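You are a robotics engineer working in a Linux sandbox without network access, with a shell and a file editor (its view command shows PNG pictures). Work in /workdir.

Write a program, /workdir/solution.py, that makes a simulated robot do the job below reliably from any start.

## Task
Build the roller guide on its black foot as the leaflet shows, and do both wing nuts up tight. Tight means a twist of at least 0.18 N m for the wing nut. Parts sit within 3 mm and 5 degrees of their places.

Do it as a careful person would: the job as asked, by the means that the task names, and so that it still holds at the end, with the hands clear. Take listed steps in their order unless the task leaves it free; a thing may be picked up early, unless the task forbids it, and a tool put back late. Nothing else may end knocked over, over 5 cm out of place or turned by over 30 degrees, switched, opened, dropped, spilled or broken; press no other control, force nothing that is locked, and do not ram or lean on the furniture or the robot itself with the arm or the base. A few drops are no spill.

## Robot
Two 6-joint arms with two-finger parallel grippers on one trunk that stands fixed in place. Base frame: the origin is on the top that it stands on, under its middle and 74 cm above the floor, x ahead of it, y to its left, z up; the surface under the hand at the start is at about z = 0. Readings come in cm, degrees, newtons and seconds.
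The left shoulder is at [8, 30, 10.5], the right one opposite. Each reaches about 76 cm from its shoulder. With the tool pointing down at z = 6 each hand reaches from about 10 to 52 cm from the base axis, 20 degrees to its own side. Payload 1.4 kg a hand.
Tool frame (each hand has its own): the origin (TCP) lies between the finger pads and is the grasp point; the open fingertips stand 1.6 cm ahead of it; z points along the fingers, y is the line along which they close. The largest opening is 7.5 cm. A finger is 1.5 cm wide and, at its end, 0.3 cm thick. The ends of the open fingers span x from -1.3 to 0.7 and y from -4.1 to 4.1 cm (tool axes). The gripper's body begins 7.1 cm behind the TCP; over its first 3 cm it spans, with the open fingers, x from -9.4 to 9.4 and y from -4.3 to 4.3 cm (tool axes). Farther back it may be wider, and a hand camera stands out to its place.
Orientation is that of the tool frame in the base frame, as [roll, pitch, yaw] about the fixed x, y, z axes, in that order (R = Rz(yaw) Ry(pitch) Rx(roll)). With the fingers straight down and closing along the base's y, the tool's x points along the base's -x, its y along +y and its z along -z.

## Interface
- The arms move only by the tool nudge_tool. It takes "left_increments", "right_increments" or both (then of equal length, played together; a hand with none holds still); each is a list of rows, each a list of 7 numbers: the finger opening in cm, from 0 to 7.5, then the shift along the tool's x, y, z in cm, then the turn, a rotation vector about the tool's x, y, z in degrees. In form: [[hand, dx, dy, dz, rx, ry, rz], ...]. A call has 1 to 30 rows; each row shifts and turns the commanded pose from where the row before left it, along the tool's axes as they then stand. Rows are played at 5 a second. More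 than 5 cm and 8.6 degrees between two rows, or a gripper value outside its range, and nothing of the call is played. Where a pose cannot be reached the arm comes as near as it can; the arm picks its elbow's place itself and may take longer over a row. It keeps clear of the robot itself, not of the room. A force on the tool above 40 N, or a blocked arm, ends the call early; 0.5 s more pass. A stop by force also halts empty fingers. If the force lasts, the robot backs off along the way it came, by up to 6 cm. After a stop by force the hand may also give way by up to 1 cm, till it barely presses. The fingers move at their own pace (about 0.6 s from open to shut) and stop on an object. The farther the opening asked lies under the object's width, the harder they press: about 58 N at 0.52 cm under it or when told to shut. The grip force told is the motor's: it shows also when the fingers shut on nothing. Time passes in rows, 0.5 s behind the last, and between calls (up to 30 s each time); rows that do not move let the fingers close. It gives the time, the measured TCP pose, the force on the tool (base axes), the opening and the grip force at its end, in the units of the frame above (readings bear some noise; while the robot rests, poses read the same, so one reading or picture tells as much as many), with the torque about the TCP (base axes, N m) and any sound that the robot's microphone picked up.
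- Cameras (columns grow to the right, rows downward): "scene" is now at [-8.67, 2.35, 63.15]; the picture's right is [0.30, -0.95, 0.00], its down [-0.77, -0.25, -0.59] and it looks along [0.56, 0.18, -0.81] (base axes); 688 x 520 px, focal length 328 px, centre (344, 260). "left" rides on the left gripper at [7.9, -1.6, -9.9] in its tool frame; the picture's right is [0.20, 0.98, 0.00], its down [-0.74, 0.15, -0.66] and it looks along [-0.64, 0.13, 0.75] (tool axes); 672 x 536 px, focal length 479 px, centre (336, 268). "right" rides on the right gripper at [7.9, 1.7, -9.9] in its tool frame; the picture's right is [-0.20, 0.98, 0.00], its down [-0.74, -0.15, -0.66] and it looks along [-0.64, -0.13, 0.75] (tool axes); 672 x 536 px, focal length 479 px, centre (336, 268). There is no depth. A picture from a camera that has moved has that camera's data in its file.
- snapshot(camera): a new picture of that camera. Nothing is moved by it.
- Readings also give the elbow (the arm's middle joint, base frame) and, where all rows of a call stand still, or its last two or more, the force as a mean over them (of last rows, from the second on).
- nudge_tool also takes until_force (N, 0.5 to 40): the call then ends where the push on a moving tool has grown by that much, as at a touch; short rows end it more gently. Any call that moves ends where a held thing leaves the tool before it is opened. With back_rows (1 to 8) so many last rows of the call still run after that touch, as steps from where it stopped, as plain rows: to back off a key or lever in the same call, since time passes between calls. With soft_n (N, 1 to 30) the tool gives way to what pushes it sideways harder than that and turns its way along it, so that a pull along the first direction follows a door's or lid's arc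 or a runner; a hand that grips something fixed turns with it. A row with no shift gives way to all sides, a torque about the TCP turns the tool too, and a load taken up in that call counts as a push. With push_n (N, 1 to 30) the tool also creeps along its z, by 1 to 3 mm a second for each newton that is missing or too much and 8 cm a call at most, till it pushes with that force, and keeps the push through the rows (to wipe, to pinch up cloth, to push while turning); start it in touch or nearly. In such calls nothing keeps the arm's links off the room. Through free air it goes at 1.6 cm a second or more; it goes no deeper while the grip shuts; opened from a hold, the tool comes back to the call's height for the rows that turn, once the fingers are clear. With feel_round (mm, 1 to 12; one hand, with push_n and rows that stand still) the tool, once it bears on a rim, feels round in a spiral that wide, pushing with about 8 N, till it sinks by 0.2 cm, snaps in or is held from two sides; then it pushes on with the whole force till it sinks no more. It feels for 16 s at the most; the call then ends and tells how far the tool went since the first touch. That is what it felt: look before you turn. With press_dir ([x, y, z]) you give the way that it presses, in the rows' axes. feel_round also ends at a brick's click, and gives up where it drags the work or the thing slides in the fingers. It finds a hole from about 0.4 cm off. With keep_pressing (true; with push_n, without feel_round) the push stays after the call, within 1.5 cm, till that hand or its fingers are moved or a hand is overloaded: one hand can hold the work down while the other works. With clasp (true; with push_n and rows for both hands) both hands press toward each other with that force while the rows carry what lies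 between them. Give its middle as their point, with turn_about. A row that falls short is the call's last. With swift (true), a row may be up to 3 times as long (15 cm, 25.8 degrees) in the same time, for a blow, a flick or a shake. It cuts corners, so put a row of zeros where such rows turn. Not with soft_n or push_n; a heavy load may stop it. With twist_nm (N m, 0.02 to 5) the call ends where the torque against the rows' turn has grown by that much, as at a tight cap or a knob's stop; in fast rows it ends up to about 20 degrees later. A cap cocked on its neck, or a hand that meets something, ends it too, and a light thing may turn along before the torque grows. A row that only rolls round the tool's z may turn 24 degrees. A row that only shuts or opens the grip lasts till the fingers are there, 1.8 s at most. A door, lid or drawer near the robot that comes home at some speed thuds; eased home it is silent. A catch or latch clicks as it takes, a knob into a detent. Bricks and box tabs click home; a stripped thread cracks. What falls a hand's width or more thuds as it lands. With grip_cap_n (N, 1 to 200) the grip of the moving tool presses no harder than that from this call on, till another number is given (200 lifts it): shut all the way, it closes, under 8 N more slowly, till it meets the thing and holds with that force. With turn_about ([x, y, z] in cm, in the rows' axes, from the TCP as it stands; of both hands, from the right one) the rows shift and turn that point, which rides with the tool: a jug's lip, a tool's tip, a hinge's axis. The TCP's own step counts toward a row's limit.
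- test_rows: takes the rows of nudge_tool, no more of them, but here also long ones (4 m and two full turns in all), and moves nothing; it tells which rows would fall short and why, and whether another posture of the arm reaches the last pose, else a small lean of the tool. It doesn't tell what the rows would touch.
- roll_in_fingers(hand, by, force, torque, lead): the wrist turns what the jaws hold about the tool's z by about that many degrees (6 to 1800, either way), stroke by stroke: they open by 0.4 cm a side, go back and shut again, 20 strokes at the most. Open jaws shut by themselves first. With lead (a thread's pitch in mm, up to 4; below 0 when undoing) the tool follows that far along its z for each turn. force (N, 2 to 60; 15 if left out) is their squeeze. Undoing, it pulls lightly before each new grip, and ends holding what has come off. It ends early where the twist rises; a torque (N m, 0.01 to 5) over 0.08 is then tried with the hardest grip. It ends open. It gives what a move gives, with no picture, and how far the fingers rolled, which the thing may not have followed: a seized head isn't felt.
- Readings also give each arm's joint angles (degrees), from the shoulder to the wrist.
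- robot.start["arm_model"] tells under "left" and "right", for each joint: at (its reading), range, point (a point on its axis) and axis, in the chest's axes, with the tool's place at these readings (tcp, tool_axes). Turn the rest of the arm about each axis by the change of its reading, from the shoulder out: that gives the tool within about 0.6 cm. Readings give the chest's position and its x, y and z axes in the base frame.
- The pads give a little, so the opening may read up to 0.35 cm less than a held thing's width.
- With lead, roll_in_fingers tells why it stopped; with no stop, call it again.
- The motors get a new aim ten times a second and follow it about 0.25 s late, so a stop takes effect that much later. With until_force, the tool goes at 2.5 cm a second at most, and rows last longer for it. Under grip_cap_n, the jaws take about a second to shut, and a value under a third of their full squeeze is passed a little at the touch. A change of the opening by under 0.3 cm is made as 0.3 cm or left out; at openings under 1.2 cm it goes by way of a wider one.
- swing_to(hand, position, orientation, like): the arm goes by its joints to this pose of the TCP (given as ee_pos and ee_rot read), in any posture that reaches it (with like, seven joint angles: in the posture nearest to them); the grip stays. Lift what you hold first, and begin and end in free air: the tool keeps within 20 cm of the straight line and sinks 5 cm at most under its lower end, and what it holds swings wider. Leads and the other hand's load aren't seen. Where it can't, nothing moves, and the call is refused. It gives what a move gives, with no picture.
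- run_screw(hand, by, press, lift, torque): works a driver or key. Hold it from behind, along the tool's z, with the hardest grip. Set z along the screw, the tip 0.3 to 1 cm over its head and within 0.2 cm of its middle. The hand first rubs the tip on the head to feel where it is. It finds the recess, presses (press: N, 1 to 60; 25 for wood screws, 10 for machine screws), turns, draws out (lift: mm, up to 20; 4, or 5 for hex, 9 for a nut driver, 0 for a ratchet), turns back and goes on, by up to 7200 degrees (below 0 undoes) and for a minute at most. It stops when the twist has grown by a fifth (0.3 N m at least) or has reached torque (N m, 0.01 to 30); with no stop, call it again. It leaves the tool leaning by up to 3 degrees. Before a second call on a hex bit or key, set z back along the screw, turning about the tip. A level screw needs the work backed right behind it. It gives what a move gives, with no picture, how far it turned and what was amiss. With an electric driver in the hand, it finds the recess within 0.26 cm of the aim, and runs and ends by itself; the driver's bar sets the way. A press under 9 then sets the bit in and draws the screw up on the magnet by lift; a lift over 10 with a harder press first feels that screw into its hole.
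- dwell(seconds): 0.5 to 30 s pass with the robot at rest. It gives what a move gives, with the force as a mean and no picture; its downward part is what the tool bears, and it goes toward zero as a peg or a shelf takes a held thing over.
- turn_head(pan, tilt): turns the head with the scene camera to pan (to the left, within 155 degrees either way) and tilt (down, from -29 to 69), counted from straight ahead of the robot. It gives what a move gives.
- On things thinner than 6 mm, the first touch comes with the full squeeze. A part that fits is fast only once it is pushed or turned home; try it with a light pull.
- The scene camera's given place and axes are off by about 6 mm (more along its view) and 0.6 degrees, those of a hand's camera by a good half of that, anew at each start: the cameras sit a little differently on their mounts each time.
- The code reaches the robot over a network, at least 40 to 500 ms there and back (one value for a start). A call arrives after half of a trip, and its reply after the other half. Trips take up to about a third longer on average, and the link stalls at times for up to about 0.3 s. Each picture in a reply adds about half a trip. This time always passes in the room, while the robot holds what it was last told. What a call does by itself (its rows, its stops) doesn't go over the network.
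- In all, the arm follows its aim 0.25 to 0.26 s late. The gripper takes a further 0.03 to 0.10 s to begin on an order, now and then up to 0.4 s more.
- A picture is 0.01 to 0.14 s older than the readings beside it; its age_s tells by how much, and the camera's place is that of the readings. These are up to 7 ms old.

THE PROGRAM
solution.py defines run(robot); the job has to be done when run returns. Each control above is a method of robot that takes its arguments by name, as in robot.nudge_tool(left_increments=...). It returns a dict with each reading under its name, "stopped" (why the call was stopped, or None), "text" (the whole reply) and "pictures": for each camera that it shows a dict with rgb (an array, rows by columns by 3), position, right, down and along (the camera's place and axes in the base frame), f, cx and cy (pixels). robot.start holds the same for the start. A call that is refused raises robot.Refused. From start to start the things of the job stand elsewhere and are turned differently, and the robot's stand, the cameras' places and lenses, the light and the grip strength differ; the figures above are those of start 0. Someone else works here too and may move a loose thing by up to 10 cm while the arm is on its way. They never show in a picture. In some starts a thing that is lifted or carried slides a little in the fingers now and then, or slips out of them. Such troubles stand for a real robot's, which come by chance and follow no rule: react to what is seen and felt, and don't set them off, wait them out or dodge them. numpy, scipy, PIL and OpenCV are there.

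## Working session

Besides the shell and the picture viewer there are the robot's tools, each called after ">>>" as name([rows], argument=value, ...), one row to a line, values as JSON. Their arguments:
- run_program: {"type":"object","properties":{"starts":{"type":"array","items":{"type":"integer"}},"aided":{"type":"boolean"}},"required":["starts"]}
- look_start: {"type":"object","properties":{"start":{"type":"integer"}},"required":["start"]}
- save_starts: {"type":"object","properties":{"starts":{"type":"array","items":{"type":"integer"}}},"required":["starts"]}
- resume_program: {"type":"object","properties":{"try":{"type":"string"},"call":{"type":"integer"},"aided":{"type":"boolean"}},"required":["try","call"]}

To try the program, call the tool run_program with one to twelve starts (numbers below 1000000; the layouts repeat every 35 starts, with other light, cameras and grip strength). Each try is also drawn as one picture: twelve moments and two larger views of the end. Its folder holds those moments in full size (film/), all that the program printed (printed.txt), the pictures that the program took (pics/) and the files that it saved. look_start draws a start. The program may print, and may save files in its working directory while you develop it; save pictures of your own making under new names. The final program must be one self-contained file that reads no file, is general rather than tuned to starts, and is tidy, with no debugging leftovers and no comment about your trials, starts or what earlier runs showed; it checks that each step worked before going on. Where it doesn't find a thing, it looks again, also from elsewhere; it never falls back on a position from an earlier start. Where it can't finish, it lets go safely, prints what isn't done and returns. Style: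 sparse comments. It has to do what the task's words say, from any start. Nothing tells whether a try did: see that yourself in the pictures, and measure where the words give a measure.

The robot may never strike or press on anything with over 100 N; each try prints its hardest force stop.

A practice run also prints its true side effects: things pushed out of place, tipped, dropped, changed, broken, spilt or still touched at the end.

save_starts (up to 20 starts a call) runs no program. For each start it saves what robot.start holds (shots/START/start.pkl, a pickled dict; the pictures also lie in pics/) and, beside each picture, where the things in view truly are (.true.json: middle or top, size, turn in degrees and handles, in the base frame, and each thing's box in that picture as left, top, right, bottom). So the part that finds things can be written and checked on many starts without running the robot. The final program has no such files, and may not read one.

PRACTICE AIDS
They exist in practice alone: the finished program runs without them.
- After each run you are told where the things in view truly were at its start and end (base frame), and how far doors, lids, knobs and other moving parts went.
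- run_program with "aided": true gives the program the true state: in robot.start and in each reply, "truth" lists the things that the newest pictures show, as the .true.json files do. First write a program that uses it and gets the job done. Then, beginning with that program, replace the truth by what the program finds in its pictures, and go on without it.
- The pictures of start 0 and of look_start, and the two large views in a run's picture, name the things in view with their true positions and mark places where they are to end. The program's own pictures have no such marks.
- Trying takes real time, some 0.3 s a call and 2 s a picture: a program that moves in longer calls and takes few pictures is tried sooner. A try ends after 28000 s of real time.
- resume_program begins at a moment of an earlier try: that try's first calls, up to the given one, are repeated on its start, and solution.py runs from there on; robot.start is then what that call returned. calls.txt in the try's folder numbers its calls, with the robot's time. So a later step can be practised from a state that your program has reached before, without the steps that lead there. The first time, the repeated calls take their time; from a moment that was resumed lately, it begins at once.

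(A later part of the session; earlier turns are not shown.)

```bash
cd /workdir; wc -l dev/src/*; cat dev/build.sh; cat dev/dry.py
```

```text
   122 dev/src/a_base.py
   156 dev/src/b_shapes.py
   323 dev/src/c_belief.py
   118 dev/src/d_arm.py
   139 dev/src/e_motion.py
    77 dev/src/f_view.py
   123 dev/src/g_space.py
   212 dev/src/h_spot.py
   163 dev/src/i_plan.py
   307 dev/src/j_bench.py
   616 dev/src/k_job.py
  2356 total
#!/bin/bash
# build.sh [extra.py ...]: development build with the harness
cd /workdir; cat dev/src/*.py dev/debug.py "$@" dev/harness.py > solution.py; python -m py_compile solution.py
"""dry run: ideal perception, kinematic robot with friction play"""
import sys; sys.path.insert(0,'dev')
import lib
from t18 import *
import types, traceback
OUT=[]
def _say(*a): OUT.append(' '.join('%.2f'%x if isinstance(x,float) else str(x) for x in a))
lib.say=_say; lib.truly=lambda *a:None
class Fake:
    class Refused(Exception):pass
    def __init__(s,st):
        s.start=st; s.k={h:Kinematics(st,h,Belief()) for h in('left','right')}
        s.C={h:k.read_pose(st) for h,k in s.k.items()}; s.q={h:k.joints(s.C[h]) for h,k in s.k.items()}
        s.w={'left':7.5,'right':7.5}; s.t=0; s.n=0; s.pics=0; s.target=0; s.twist=0
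    def reply(s,short=False):
        s.n+=1; r={'stopped':None}
        if short: r['hand out of reach']=1
        for h,k in s.k.items():
            T=k.nominal(s.q[h]); r.update({h+'_ee_pos':T[:3,3],h+'_ee_rot':Rotation.from_matrix(T[:3,:3]).as_euler('xyz',degrees=True),h+'_width':s.w[h],h+'_contact_force':[0,0,0],h+'_wrist_torque':[0,0,s.twist],h+'_joint angles':[0]*7})
        return r
    def swing_to(s,hand,position,orientation,like):
        s.C[hand]=frame(position,Rotation.from_euler('xyz',orientation,degrees=True).as_matrix()); s.q[hand]=s.k[hand].joints(s.C[hand]); s.t+=1; return s.reply()
    def nudge_tool(s,**kw):
        short=False
        for h,k in s.k.items():
            for r in kw.get(h+'_increments',[]):
                assert norm(np.array(r[1:4]))<=5 and norm(np.array(r[4:]))<=8.6 and 0<=r[0]<=7.5,r
                s.C[h]=s.C[h]@small(np.array(r[1:])*np.repeat([1,DEG],3)); a=k.joints(s.C[h]); s.t+=.2
                over=np.maximum(a-k.high,k.low-a)
                if over.max()>3*DEG or norm(gap(k.nominal(a),s.C[h])[:3])>1: short=True; _say('SHORT',(over/DEG).round(),norm(gap(k.nominal(a),s.C[h])[:3]))
                if self_gap(k,a)+k.shyness<0: short=True; _say('SHORT guard',self_gap(k,a)+k.shyness)
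                s.q[h]=s.q[h].clip(a-FRICTION_LAG,a+FRICTION_LAG).clip(k.low,k.high); s.w[h]=r[0] or s.target
        s.t+=.8; return s.reply(short)
GOODFIT=types.SimpleNamespace(score=.9,share=1,length=300)
class Dry(Job):
    def survey(s):
        for a in s.arms: s.park(a)
        if s.foot: return
        s.leaflet=s.add('leaflet',s.L,slack(.1))
        for k,P in s.T:
            if k=='foot': s.enter(Sighting(3,k,P),.1)
            else: s.add(k,P,slack(.1),trust=3)
    def spot(s,*a): pass
    def look(s,arm): s.robot.pics+=1; s.robot.t+=.3
    def track(s,view,body,*d,wary=False): return GOODFIT
    def clasp(s,part,tr): s.robot.target=tr.width-.1; return Job.clasp(s,part,tr)
    def half_turn(s,arm,nut,stroke):
        s.robot.target=1.25; s.robot.twist=.6*(nut.turned>11.5*np.pi); return Job.half_turn(s,arm,nut,stroke)
def holders(s):
    out=[]
    for t in truth(s):
        if t['name']=='thrust washer' and 'b' not in out: pass
    return out
if __name__=='__main__':
  for s in (map(int,sys.argv[1:]) if sys.argv[1:] else range(35)):
    OUT.clear(); st=start(s); r=Fake(st); t=time.time(); j=Dry(r); j.T=layout(s); j.L=find_leaflet(Picture(st['pictures']['scene']))[1]
    n={k:sum(x.kind==k for x in SEATS)-sum(x[0]==k for x in j.T) for k in GRIPS}
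    res='done'; rng=np.random.default_rng(s)
    for k,v in n.items():
        for _ in range(v if k!='axle' else 0):
            while True:
                p=np.r_[rng.uniform(12,50),rng.uniform(-25,45),0]
                if min(norm(apply(P,SHAPES[q].skin)-p).min() for q,P in j.T)>3+SHAPES[k].radius and apply(inverse(j.L),p[None])[0,0]<-6 and min(norm(p-a.base) for a in j.arms)>18: break
            j.T.append((k,standing(*p,rng.uniform(0,3))))
    if n['axle']:
        j.T=[e for e in j.T if e[0]!='axle']+[('axle',standing(40+4.5*i,-30,.4)) for i in range(3)]
    import os
    for k in os.environ.get('LIE','').split():
        i=[i for i,e in enumerate(j.T) if e[0]==k][0]; del j.T[i]
        while True:
            p=np.r_[rng.uniform(8,60),rng.uniform(-25,50),0]
            if min(norm(apply(P,SHAPES[q].skin)-p).min() for q,P in j.T)>.5+SHAPES[k].radius and apply(inverse(j.L),p[None])[0,0]<-6 and min(norm(p-a.base) for a in j.arms)>16 and norm(p)>14: break
        j.T.append((k,standing(*p,rng.uniform(0,6.3))@postures(k)[-1][0]))
    try: j.build(); j.stand_clear()
    except Setback as e: res='FAIL %s'%e
    except Exception: res=traceback.format_exc()[-700:]
    open('/tmp/dry%d.txt'%s,'w').write('\n'.join(OUT))
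    ev=[o[:60] for o in OUT if o.startswith(('SETB','slide','route','SHORT'))]
    print(s,res,'%.0fs sim %.0f calls %d pics %d relays %d'%(time.time()-t,r.t,r.n,r.pics,sum(o.startswith('set down') for o in OUT)),*list(dict.fromkeys(ev))[:4],sep=' | ',flush=True)
```

```bash
cd /workdir; cat dev/src/a_base.py dev/src/b_shapes.py dev/src/c_belief.py
```

```text
"""Builds the roller guide on its foot and tightens both wing nuts.

Lengths are in cm and angles in radians. Poses are 4 x 4 matrices in the base frame. One Kalman
filter holds the arms' kinematic errors, the hand cameras' mounts and the pose of every thing; it
is fed by fitting the things' outlines to the hand cameras' pictures.
"""
import contextlib
import itertools
from collections import namedtuple

import cv2
import numpy as np
from scipy.spatial import ConvexHull, KDTree
from scipy.spatial.transform import Rotation

DEG = np.pi / 180
X, Y, Z = np.eye(3)


class Setback(Exception):
    """A step did not work and may be tried again."""


class Lost(Setback):
    """A thing is not where it was thought to be."""


# ---------------------------------------------------------------- poses

def turn(vector):
    vector = np.asarray(vector, float)
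    return Rotation.from_rotvec(vector.reshape(-1, 3)).as_matrix().reshape(vector.shape + (3,))


def turn_vector(R):
    return Rotation.from_matrix(R.reshape(-1, 3, 3)).as_rotvec().reshape(R.shape[:-1])


def frame(place=(0, 0, 0), R=np.eye(3)):
    place = np.asarray(place, float)
    T = np.zeros(np.broadcast_shapes(place.shape[:-1], R.shape[:-2]) + (4, 4))
    T[..., :3, :3], T[..., :3, 3], T[..., 3, 3] = R, place, 1
    return T


def hinge(axis, angle):
    """Pose that turns about coordinate axis 0, 1 or 2."""
    i, j = (axis + 1) % 3, (axis + 2) % 3
    T = np.zeros(np.shape(angle) + (4, 4)) + np.eye(4)
    T[..., i, i] = T[..., j, j] = np.cos(angle)
    T[..., j, i], T[..., i, j] = np.sin(angle), -np.sin(angle)
    return T


def inverse(T):
    R = np.swapaxes(T[..., :3, :3], -1, -2)
    return frame(-(R @ T[..., :3, 3:])[..., 0], R)


def small(d):
    """Pose of a six-vector: shift, then rotation vector."""
    return frame(d[..., :3], turn(d[..., 3:]))


def gap(A, B):
    """The six-vector d with A = B @ small(d)."""
    D = inverse(B) @ A
    return np.concatenate([D[..., :3, 3], turn_vector(D[..., :3, :3])], -1)


def apply(T, points):
    return points @ np.swapaxes(T[..., :3, :3], -1, -2) + T[..., None, :3, 3]


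def standing(x, y, z=0.0, yaw=0.0):
    return frame((x, y, z)) @ hinge(2, yaw)


def raised(T, height):
    return frame(np.multiply.outer(height, Z)) @ T


def heading(T):
    return np.arctan2(T[..., 1, 0], T[..., 0, 0])


def tool_yaw(T):
    """The yaw of a tool with level jaws, as pointing takes it."""
    return np.arctan2(-T[..., 0, 1], T[..., 1, 1])


def tool_pitch(T):
    """How far the fingers of a tool with level jaws are swung from straight down."""
    return np.arctan2(-T[..., 2, 0], -T[..., 2, 2])


def nearest_twin(T, like):
    """Of a pose and the one turned by half a turn, the one more like another."""
    return T if T[:3, 0] @ like[:3, 0] > 0 else T @ hinge(2, np.pi)


def lean(T):
    return np.arccos(np.clip(T[..., 2, 2], -1, 1))


def pointing(yaw, pitch):
    """Tool orientation with level jaws, the fingers swung from straight down toward yaw."""
    return hinge(2, yaw) @ hinge(1, np.pi - np.asarray(pitch))


def wrap(angle, period=2 * np.pi):
    return (angle + period / 2) % period - period / 2


def norm(v):
    return np.linalg.norm(v, axis=-1)


def unit(v):
    return v / np.maximum(norm(v), 1e-9)[..., None]


# ---------------------------------------------------------------- shapes

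class Solid:
    """A convex solid."""

    def __init__(self, *corners):
        self.corners = np.vstack(corners).astype(float)
        self.hull = ConvexHull(self.corners)
        self.planes = np.unique(self.hull.equations.round(5), axis=0)

    def distance(self, points):
        return (points @ self.planes[:, :3].T + self.planes[:, 3]).max(-1)

    def hides(self, points, eye, grow=-0.04):
        """Whether the solid lies between the eye and each point."""
        at_eye = self.planes[:, :3] @ eye + self.planes[:, 3] - grow
        rate = (points - eye) @ self.planes[:, :3].T
        crossing = -at_eye / np.where(np.abs(rate) < 1e-9, 1e-9, rate)
        enter = np.where(rate < 0, crossing, 0).max(1)
        return enter < np.where(rate >= 0, crossing, 1).min(1).clip(max=1)

    def edges(self):
        """Each edge as its two ends and the normals of its two faces."""
        hull = self.hull
        for face, others in enumerate(hull.neighbors):
            for k, other in enumerate(others):
                normals = hull.equations[[face, other], :3]
                if other > face and normals[0] @ normals[1] < 0.9999:
                    yield (*self.corners[np.delete(hull.simplices[face], k)], *normals)

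    def skin(self, spacing):
        """Points spread over the surface."""
        points = []
        for a, b, c in self.corners[self.hull.simplices]:
            n = int(max(norm(b - a), norm(c - a), norm(c - b)) / spacing * 1.5) + 1
            u, v = np.array([(i, j) for i in range(n + 1) for j in range(n + 1 - i)]).T / n
            points.append(a + np.outer(u, b - a) + np.outer(v, c - a))
        points = np.vstack(points)
        return points[np.unique((points / spacing).round(), axis=0, return_index=True)[1]]


def circle(radius, z, x=0.0, y=0.0, sides=32):
    a = np.arange(sides) * 2 * np.pi / sides
    return np.c_[x + radius * np.cos(a), y + radius * np.sin(a), np.full(sides, z)]


def rod(radius, low, high, x=0.0, y=0.0, chamfer=0.0, sides=32):
    rings = [(radius, low + chamfer), (radius, high - chamfer)]
    if chamfer:
        rings += [(radius - chamfer, low), (radius - chamfer, high)]
    return Solid(*(circle(r, z, x, y, sides) for r, z in rings))


def slab(length, width, low, high, corner=0.3):
    ring = circle(corner, 0, sides=16) @ turn(np.pi / 16 * Z) / np.cos(np.pi / 16)
    ring += np.sign(ring) * (length / 2 - corner, width / 2 - corner, 0)
    return Solid(ring + low * Z, ring + high * Z)


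def box(xs, ys, zs):
    return Solid(list(itertools.product(xs, ys, zs)))


class Shape:
    """Convex solids plus rims, each as (circle, 1, -1 or 0 as it faces up, down or outward)."""

    def __init__(self, solids, rims=(), step=0.25, spacing=0.4):
        self.solids = solids
        self.corners = np.vstack([s.corners for s in solids])
        self.middle = (self.corners.min(0) + self.corners.max(0)) / 2
        self.radius = norm(self.corners - self.middle).max()
        self.skin = np.vstack([s.skin(spacing) for s in solids])
        pieces = [(*edge, 0) for s in solids for edge in s.edges()]
        for ring, side in rims:
            for a, b in zip(ring, np.roll(ring, -1, 0)):
                out = unit(np.cross(b - a, Z))
                pieces.append((a, b, side * Z, out, 1) if side else (a, b, out, np.sign(a[2] - self.middle[2]) * Z, 1))
        rows = []
        for a, b, n, m, rim in pieces:
            count = int(norm(b - a) / step) + 1
            rows += [np.r_[a + (b - a) * (i + 0.5) / count, (b - a) / count, n, m, rim]
                     for i in range(count)]
        rows = np.array(rows)
        self.points, self.spans, self.left, self.right = np.split(rows[:, :12], 4, 1)
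        self.rim = rows[:, 12] > 0
        self.sharp = ((self.left * self.right).sum(1) < 0.5) & ~self.rim

    def outline(self, eye):
        """The edges seen from an eye: points, spans, outward directions, how plain, and which are borders."""
        sight = unit(eye - self.points)
        left, right = (sight * self.left).sum(1), (sight * self.right).sum(1)
        border = (left * right < 0) & ~self.rim
        shown = border | (self.sharp & (left > 0) & (right > 0)) | (self.rim & (left > 0.2))
        for solid in self.solids:
            shown[shown] = ~solid.hides(self.points[shown], eye)
        outward = np.where(self.rim[:, None], -self.right, self.left + self.right)
        plain = np.where(border | self.rim, 1.0, 0.4)
        return self.points[shown], self.spans[shown], outward[shown], plain[shown], border[shown]


def tube(radius, height, chamfer, bands=()):
    return Shape([rod(radius, 0, height, chamfer=chamfer, sides=40)], [(circle(radius, z), 0) for z in bands])


def wing(side):
    profile = [(0.7, 0.02), (0.48, 0.88), (0.91, 1.61), (1.36, 1.68), (1.6, 1.45), (1.41, 0.65)]
    return Solid([(side * x, y, z) for x, z in profile for y in (-0.15, 0.15)])


def leaflet(depth):
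    """The leaflet's corners, from the middle of its lower edge, and their copies that far behind."""
    return [(x + back, y, z) for x, z in ((0, 0), (15.3, 26.4)) for y in (-21.4, 21.4) for back in (0, depth)]


def finger(side, opening):
    """A finger's solids, from sections: z, the back and front x, the inner y and the outer ones."""
    sections = [(1.45, -0.48, 0.57, 0.01, 0.25, 0.28), (0.55, -1.38, 0.57, 0.01, 0.05, 0.45),
                (-1.25, -2.95, 0.58, 0.09, 0.1, 0.76), (-4.68, -5.83, 0.59, 0.3, 1.2, 2.19),
                (-5.6, -8.8, 0.6, 0.3, 2.7, 2.6), (-7.1, -8.8, 0.6, 0.3, 2.7, 2.6)]
    rings = [[(x, side * (opening / 2 + y), z) for x, y in
              ((back, inner), (front, inner), (back, outer_back), (front, outer_front))]
             for z, back, front, inner, outer_back, outer_front in sections]
    return [Solid(a, b) for a, b in zip(rings, rings[1:])]


OPEN = 7.5
FOOT_TOP, STUD_TOP = 1.6, 6.7
SOCKETS, STUDS = (-3.6, 0.0, 3.6), (-6.3, 6.3)
STAND_HOLES, BOARD_PEGS, TRAY_PEGS = (-4.5, 0.0, 4.5), (-5.0, 0.0, 5.0), (-2.5, 2.5)

SHAPES = {
    "foot": Shape(
        [slab(18, 8, 0, FOOT_TOP, 0.5)]
        + [rod(0.3, FOOT_TOP - 0.2, STUD_TOP, x, chamfer=0.1, sides=20) for x in STUDS],
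        [(circle(r, FOOT_TOP, x, sides=24), 1) for x in SOCKETS for r in (0.44, 0.75)]
        + [(circle(0.35, FOOT_TOP, x, y, 12), 1) for x in (-7.9, 7.9) for y in (-2.9, 2.9)], 0.4),
    "axle": tube(0.4, 5.4, 0.1),
    "washer": tube(1.192, 0.3, 0.05),
    "bush": tube(0.7, 2.8, 0.08),
    "roller": tube(1.6, 2.6, 0.075, (0.3, 2.3)),
    "spacer": tube(0.65, 3.2, 0.04),
    "rail": Shape(
        [slab(14.8, 3.8, 0, 0.3), slab(14.4, 3.0, 0.1, 1.2, 0.6)],
        [(circle(0.45, 1.2, x, sides=20), 1) for x in SOCKETS]
        + [(circle(0.35, 1.2, x, sides=20), 1) for x in STUDS], 0.4),
    "nut": Shape([Solid(circle(0.72, 0), circle(0.58, 0.9)), wing(1), wing(-1)],
                 [(circle(0.33, 0.9, sides=20), 1)], 0.15, 0.3),
    "stand": Shape([slab(14, 4.4, 0, 2.2, 0.4)], step=0.5, spacing=0.7),
    "board": Shape([slab(15, 12, 0, 0.8)] + [rod(0.75, 0.6, 1.7, x, -3, sides=16) for x in BOARD_PEGS]
                   + [rod(0.28, 0.6, 1.8, x, 3, sides=12) for x in BOARD_PEGS], step=0.5, spacing=0.7),
    "tray": Shape([slab(10, 4.4, 0, 0.8)] + [rod(0.22, 0.6, 1.8, x, sides=12) for x in TRAY_PEGS],
                  step=0.5, spacing=0.7),
    "leaflet": Shape([Solid(leaflet(0.2))], step=1.0, spacing=1.2),
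    "jaws": Shape(finger(-1, OPEN)[:3] + finger(1, OPEN)[:3], step=0.1),
}
FINGERS = {side: finger(side, 0) for side in (-1, 1)}
# ---------------------------------------------------------------- estimation

class Belief:
    """Mean and covariance of all that is estimated."""

    def __init__(self):
        self.mean, self.cov, self.spare = np.zeros(0), np.zeros((0, 0)), []

    def add(self, sigmas):
        n = len(self.mean)
        self.mean = np.pad(self.mean, (0, len(sigmas)))
        self.cov = np.pad(self.cov, (0, len(sigmas)))
        part = slice(n, len(self.mean))
        self.loosen(part, sigmas)
        return part

    def loosen(self, part, sigmas):
        self.cov[part, part] += np.diag(np.square(sigmas))

    def fade(self, part, kept, sigmas):
        """Keep a share of a part and make up the rest with fresh noise."""
        kept = np.ones(len(sigmas)) * kept
        self.mean[part] *= kept
        self.cov[part] *= kept[:, None]
        self.cov[:, part] *= kept
        self.loosen(part, np.sqrt(1 - kept ** 2) * sigmas)

    def linearised(self, pose_of):
        """A pose that depends on the state, and its derivative."""
        n = len(self.mean)
        poses = pose_of(self.mean + np.vstack([np.zeros(n), 1e-5 * np.eye(n)]))
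        return poses[0], gap(poses[1:], poses[0]).T / 1e-5

    def spread(self, pose_of):
        pose, H = self.linearised(pose_of)
        return pose, H @ self.cov @ H.T

    def update(self, pose_of, fit):
        prior = self.mean
        for _ in range(3):
            pose, H = self.linearised(pose_of)
            PH = self.cov @ H.T
            gain = PH @ np.linalg.inv(np.eye(6) + fit.information @ H @ PH)
            miss = H @ (self.mean - prior) - gap(pose, fit.pose)
            self.mean = prior + gain @ (fit.pull + fit.information @ miss)
        self.cov = self.cov - gain @ fit.information @ PH.T
        self.cov = (self.cov + self.cov.T) / 2

    def redefine(self, part, pose_of):
        """Let a part stand for the error of another pose; gives that pose."""
        pose, H = self.linearised(pose_of)
        G = np.eye(len(self.mean))
        G[part] = H
        self.cov = G @ self.cov @ G.T
        self.mean[part] = 0
        return pose


class Body:
    """A thing with its pose in the frame of its holder: the table (None), an arm or another thing."""

    def __init__(self, belief, kind, pose, sigmas, holder=None, trust=0.0):
        self.belief, self.kind, self.trust = belief, kind, trust
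        self.failures, self.turned, self.tight, self.tested = 0, 0.0, False, False
        self.width = self.seat = None
        self.part = belief.spare.pop() if belief.spare else belief.add(np.zeros(6))
        self.reset(pose, sigmas, holder)

    @property
    def shape(self):
        return SHAPES[self.kind]

    def local(self, state=None):
        state = self.belief.mean if state is None else state
        return self.origin @ small(state[..., self.part])

    def pose(self, state=None):
        return self.holder.pose(state) @ self.local(state) if self.holder else self.local(state)

    def middle(self):
        return apply(self.pose(), self.shape.middle[None])[0]

    def hand_to(self, holder):
        self.origin = self.belief.redefine(self.part, lambda state: inverse(holder.pose(state)) @ self.pose(state)
                                           if holder else self.pose(state))
        self.holder = holder

    def reframe(self, change):
        """Describe the same thing in another frame in which it looks alike."""
        self.origin = self.belief.redefine(self.part, lambda state: self.local(state) @ change)

    def reset(self, pose, sigmas, holder=None):
        self.origin, self.holder = pose, holder
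        self.belief.fade(self.part, 0, np.zeros(6))
        self.loosen(sigmas)

    def noise(self, sigmas):
        """The covariance of shifts and turns that are told in the holder's axes, one by one or as rows."""
        local = self.local()
        pivot = frame(PAD if isinstance(self.holder, Kinematics) else local[:3, 3])
        rows = np.diag(sigmas) if np.ndim(sigmas) == 1 else sigmas
        root = gap(pivot @ small(1e-3 * rows) @ inverse(pivot) @ local, local) / 1e-3
        return root.T @ root

    def loosen(self, sigmas):
        self.belief.cov[self.part, self.part] += self.noise(sigmas)


def slack(across, up=0.01, tilt=0.1, yaw=0.0):
    """Uncertainty of a standing thing, with the angles in degrees."""
    return np.array([across, across, up, tilt * DEG, tilt * DEG, yaw * DEG])


# ---------------------------------------------------------------- pictures

SEARCH_TOLERANCES = (7.0, 3.5, 1.8)


def sample(image, pixels):
    flat = np.asarray(pixels, np.float32).reshape(len(pixels), -1, 2)
    values = cv2.remap(image, flat, None, cv2.INTER_LINEAR, borderMode=cv2.BORDER_REPLICATE)
    return values.reshape(pixels.shape[:-1] + image.shape[2:])


class Picture:
    def __init__(self, data):
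        axes = np.array([data["right"], data["down"], data["along"]]).T
        self.pose = frame(data["position"], turn(turn_vector(axes)))
        self.focal, self.centre = data["f"], np.array([data["cx"], data["cy"]]) - 0.5
        self.rgb = np.asarray(data["rgb"], np.float32)[..., :3]
        self.size = np.array(self.rgb.shape[1::-1])
        smooth = cv2.GaussianBlur(self.rgb, (0, 0), 0.8)
        self.slopes = [cv2.Sobel(smooth, -1, dx, 1 - dx, ksize=1, scale=0.5) for dx in (1, 0)]
        level = cv2.GaussianBlur(smooth.mean(2), (0, 0), 3)
        self.faint = 1.0 + 0.008 * level
        log = np.log(smooth + 6)
        self.colour = np.dstack([log[..., 0] - log[..., 1], log[..., 2] - log[..., 1], log[..., 1]])
        self.wood = self.wood_colour()
        self.edge_maps, self.tints = {}, {}

    def wood_colour(self):
        """Log colour (red and blue over green, and green) of the table in this light."""
        pixels = np.mgrid[:self.size[0]:4, :self.size[1]:4].reshape(2, -1).T
        colours = self.colour[pixels[:, 1], pixels[:, 0]]
        red, blue, light = colours.T
        woody = (red - blue > 0.1) & (red < 0.22) & (blue > -0.3) & (light > 4.3)
        near = norm(self.on_plane(pixels, 0) - (25, 0, 0)) < 40
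        for chosen in (woody & near, woody):
            if chosen.sum() > 300:
                return np.median(colours[chosen], 0)
        return np.array([0.08, -0.15, 5.1])

    def tint(self, name):
        """How well each pixel has a colour, from 0 to 1."""
        if name in self.tints:
            return self.tints[name]
        red, blue, light = np.moveaxis(self.colour - self.wood, -1, 0)
        margins = {"orange": lambda: np.minimum(red - 0.19, -blue - 0.05),
                   "gold": lambda: np.minimum(-blue - 0.13, 0.27 - red),
                   "blue": lambda: blue - red - 0.5,
                   "black": lambda: np.minimum(0.5 - blue + red, np.minimum(-light - 0.3, blue) / 2),
                   "grey": lambda: np.minimum(0.55 - blue + red, np.minimum(0.16 - red, blue + 0.18))}
        return self.tints.setdefault(name, np.clip(0.5 + 10 * margins[name](), 0, 1).astype(np.float32))

    def edge_map(self, tolerance):
        """Nearness to an edge, for eight directions of its normal."""
        if tolerance not in self.edge_maps:
            gx, gy = self.slopes
            xx, yy, xy = (gx * gx).sum(2), (gy * gy).sum(2), (gx * gy).sum(2)
            strength = np.sqrt(np.hypot(xx - yy, 2 * xy)) / self.faint
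            angle = np.arctan2(2 * xy, xx - yy) / 2
            u, v = np.meshgrid(*map(np.arange, self.size))
            here, step = np.dstack([u, v]), np.dstack([np.cos(angle), np.sin(angle)])
            crest = (strength > 1.2) & (strength >= np.maximum(sample(strength, here + step),
                                                               sample(strength, here - step)))
            maps = []
            for k in range(8):
                edges = crest & (np.abs(wrap(angle - k * np.pi / 8, np.pi)) < 0.3)
                maps.append(cv2.distanceTransform((~edges).astype(np.uint8), cv2.DIST_L2, 3))
            for t in SEARCH_TOLERANCES:
                near = np.exp(-np.square(np.minimum(maps, 50) / t))
                self.edge_maps[t] = near - 0.5 * near.mean(0)
        return self.edge_maps[tolerance]

    def on_plane(self, pixels, height):
        """Where rays meet a level plane, going by the camera's given pose."""
        rays = self.rays(pixels) @ self.pose[:3, :3].T
        return self.pose[:3, 3] + rays * (height - self.pose[2, 3]) / np.minimum(rays[..., 2:], -0.01)

    def project(self, points):
        """Pixels of points in the camera's frame."""
        return self.centre + self.focal * points[..., :2] / np.maximum(points[..., 2:], 0.5)

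    def rays(self, pixels):
        flat = (np.asarray(pixels) - self.centre) / self.focal
        return np.concatenate([flat, np.ones_like(flat[..., :1])], -1)

    def inside(self, pixels, margin=3):
        return np.all((pixels > margin) & (pixels < self.size - 1 - margin), -1)

    def contrast(self, pixels, normals):
        """Strength of an edge across each normal, 1 being just noticeable."""
        gx, gy = (sample(slope, pixels) for slope in self.slopes)
        nx, ny = normals[..., :1], normals[..., 1:]
        across, along = norm(gx * nx + gy * ny), norm(gy * nx - gx * ny)
        return np.maximum(across - 0.8 * along, 0) / sample(self.faint, pixels)

    def find_edges(self, outline, reach, tint=None):
        """Distance along each normal to the likeliest edge, and its strength. At a border the tint should end."""
        steps, normals = np.arange(-reach - 1, reach + 1.01, 0.5), outline.normals[:, None]
        lines = outline.pixels[:, None] + normals * steps[:, None]
        strength = sum(self.contrast(lines + k * normals[..., ::-1] * (1, -1), normals) for k in (-1, 0, 1)) / 3
        a, b, c = strength[:, :-2], strength[:, 1:-1], strength[:, 2:]
        merit = np.sqrt(b) * np.exp(-(steps[1:-1] / reach) ** 2) * (b > a) * (b >= c)
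        if tint is not None:
            drop = sample(tint, lines - 2 * normals) - sample(tint, lines + 2 * normals)
            merit *= 1 + 4 * outline.border[:, None] * drop[:, 1:-1].clip(0)
        best = np.arange(len(lines)), merit.argmax(1)
        a, b, c = a[best], b[best], c[best]
        distance = steps[1:-1][best[1]] + 0.25 * (a - c) / np.minimum(a - 2 * b + c, -1e-6)
        return distance.clip(-reach - 1, reach + 1), b * (merit[best] > 0)


class Outline:
    """What the camera can see of a shape at a pose in the camera's frame."""

    def __init__(self, picture, shape, pose, screens):
        self.picture = picture
        points, spans, outward, plain, border = shape.outline(inverse(pose)[:3, 3])
        seen = apply(pose, points)
        pixels = picture.project(seen)
        along = picture.project(apply(pose, points + 0.01 * spans)) - pixels
        weights = 100 * norm(along) * plain
        shown = picture.inside(pixels) & (seen[:, 2] > 2)
        for solid, to_solid in screens:
            shown[shown] = ~solid.hides(apply(to_solid, seen[shown]), to_solid[:3, 3], 0.03)
        self.share = weights[shown].sum() / max(weights.sum(), 1e-9)
        normals = unit(along)[:, ::-1] * (1, -1)
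        out = picture.project(apply(pose, points + 0.01 * outward)) - pixels
        normals *= np.where((normals * out).sum(1) < 0, -1, 1)[:, None]
        self.points, self.spans, self.pixels = points[shown], spans[shown], pixels[shown]
        self.normals, self.weights, self.border = normals[shown], weights[shown], border[shown]
        self.length = self.weights.sum()

    def offsets(self, poses):
        moved = self.picture.project(apply(poses, self.points)) - self.pixels
        return (moved * self.normals).sum(-1)

    def agreement(self):
        distance, strength = self.picture.find_edges(self, 2.0)
        hit = np.exp(-(distance / 1.6) ** 2) * np.clip(strength - 0.3, 0, 1)
        return hit @ self.weights / self.length


def search(picture, shape, expected, cov, tint, rng, count=4000):
    """The likeliest poses, with their merits, among those that a covariance allows."""
    outline = Outline(picture, shape, expected, [])
    if outline.length < 30:
        return []
    chosen = np.searchsorted(np.cumsum(outline.weights), (np.arange(64) + 0.5) / 64 * outline.length)
    points, spans = outline.points[chosen], outline.spans[chosen]
    inner = shape.skin[rng.integers(len(shape.skin), size=16)]
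    values, vectors = np.linalg.eigh(cov)
    root = vectors * np.sqrt(values.clip(0))
    J = outline.offsets(expected @ small(1e-3 * root.T)).T[chosen] / 1e-3
    _, motions, basis = np.linalg.svd(J / 8, full_matrices=False)
    root = root @ basis.T
    tries = 1.4 * rng.standard_normal((count, 6)) * (motions > 1)
    for tolerance in SEARCH_TOLERANCES:
        poses = expected @ small(tries @ root.T)
        pixels = picture.project(apply(poses, points))
        along = picture.project(apply(poses, points + spans)) - pixels
        bins = np.round(np.arctan2(along[..., 0], -along[..., 1]) / np.pi * 8).astype(int) % 8
        u, v = np.moveaxis(pixels.round().clip(0, picture.size - 1).astype(int), -1, 0)
        edges = np.where(picture.inside(pixels), picture.edge_map(tolerance)[bins, v, u], 0.2).mean(1)
        colour = sample(tint, picture.project(apply(poses, inner))).mean(1)
        merits = edges * (0.3 + np.minimum(colour, 0.7)) - 0.004 * (tries ** 2).sum(1)
        order = np.argsort(-merits)
        best = []
        while len(order) and len(best) < 16:
            best.append(order[0])
            order = order[norm((tries[order] - tries[order[0]]) * motions) > tolerance]
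        jitter = np.minimum(0.6 * tolerance / (motions + 1e-6), 0.7) * (motions > 0.5)
        tries = np.repeat(tries[best], count // 64, 0)
        tries += jitter * rng.standard_normal(tries.shape)
    return [(merits[i], poses[i]) for i in best[:3]]


class Fit:
    """A shape's pose in the camera's frame, drawn from a guess toward the picture's edges."""

    def __init__(self, picture, shape, expected, cov, screens, guess=None, tint=None, reaches=(5, 3, 2)):
        shift = np.zeros(6) if guess is None else gap(guess, expected)
        self.pose, self.score, self.length, self.share, self.surprise = expected, 0.0, 0.0, 0.0, 0.0
        steps = small(1e-4 * np.eye(6))
        for reach in reaches:
            pose = expected @ small(shift)
            outline = Outline(picture, shape, pose, screens)
            if outline.length < 30:
                return
            distance, strength = picture.find_edges(outline, reach, tint)
            trust = outline.weights * np.clip(strength / 2 - 0.25, 0, 1)
            trust *= min(1 / 6, 120 / outline.length) / max(0.7, reach / 4) ** 2
            # A seventh unknown lets the whole outline swell, as blur and glare make it do.
            J = np.c_[outline.offsets(pose @ steps).T / 1e-4, np.ones(len(trust))]
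            wanted = distance + J[:, :6] @ shift
            wide = np.diag(np.full(7, 0.3 ** 2))
            wide[:6, :6] = cov
            answer = np.r_[shift, 0]
            for scale in (reach / 1.5, reach / 2.5, reach / 3.5):
                weights = trust / (1 + ((wanted - J @ answer) / scale) ** 2)
                info = J.T @ (J * weights[:, None])
                answer = wide @ np.linalg.solve(np.eye(7) + info @ wide, J.T @ (weights * wanted))
            shift = answer[:6]
        self.pose = expected @ small(shift)
        self.information = info[:6, :6] - np.outer(info[6, :6], info[6, :6]) / (info[6, 6] + 0.3 ** -2)
        self.pull = J[:, :6].T @ (weights * (wanted - J @ answer))
        self.surprise = np.sqrt(max(shift @ self.pull, 0))
        outline = Outline(picture, shape, self.pose, screens)
        self.length, self.share = outline.length, outline.share
        self.score = outline.agreement() if outline.length >= 30 else 0.0
```

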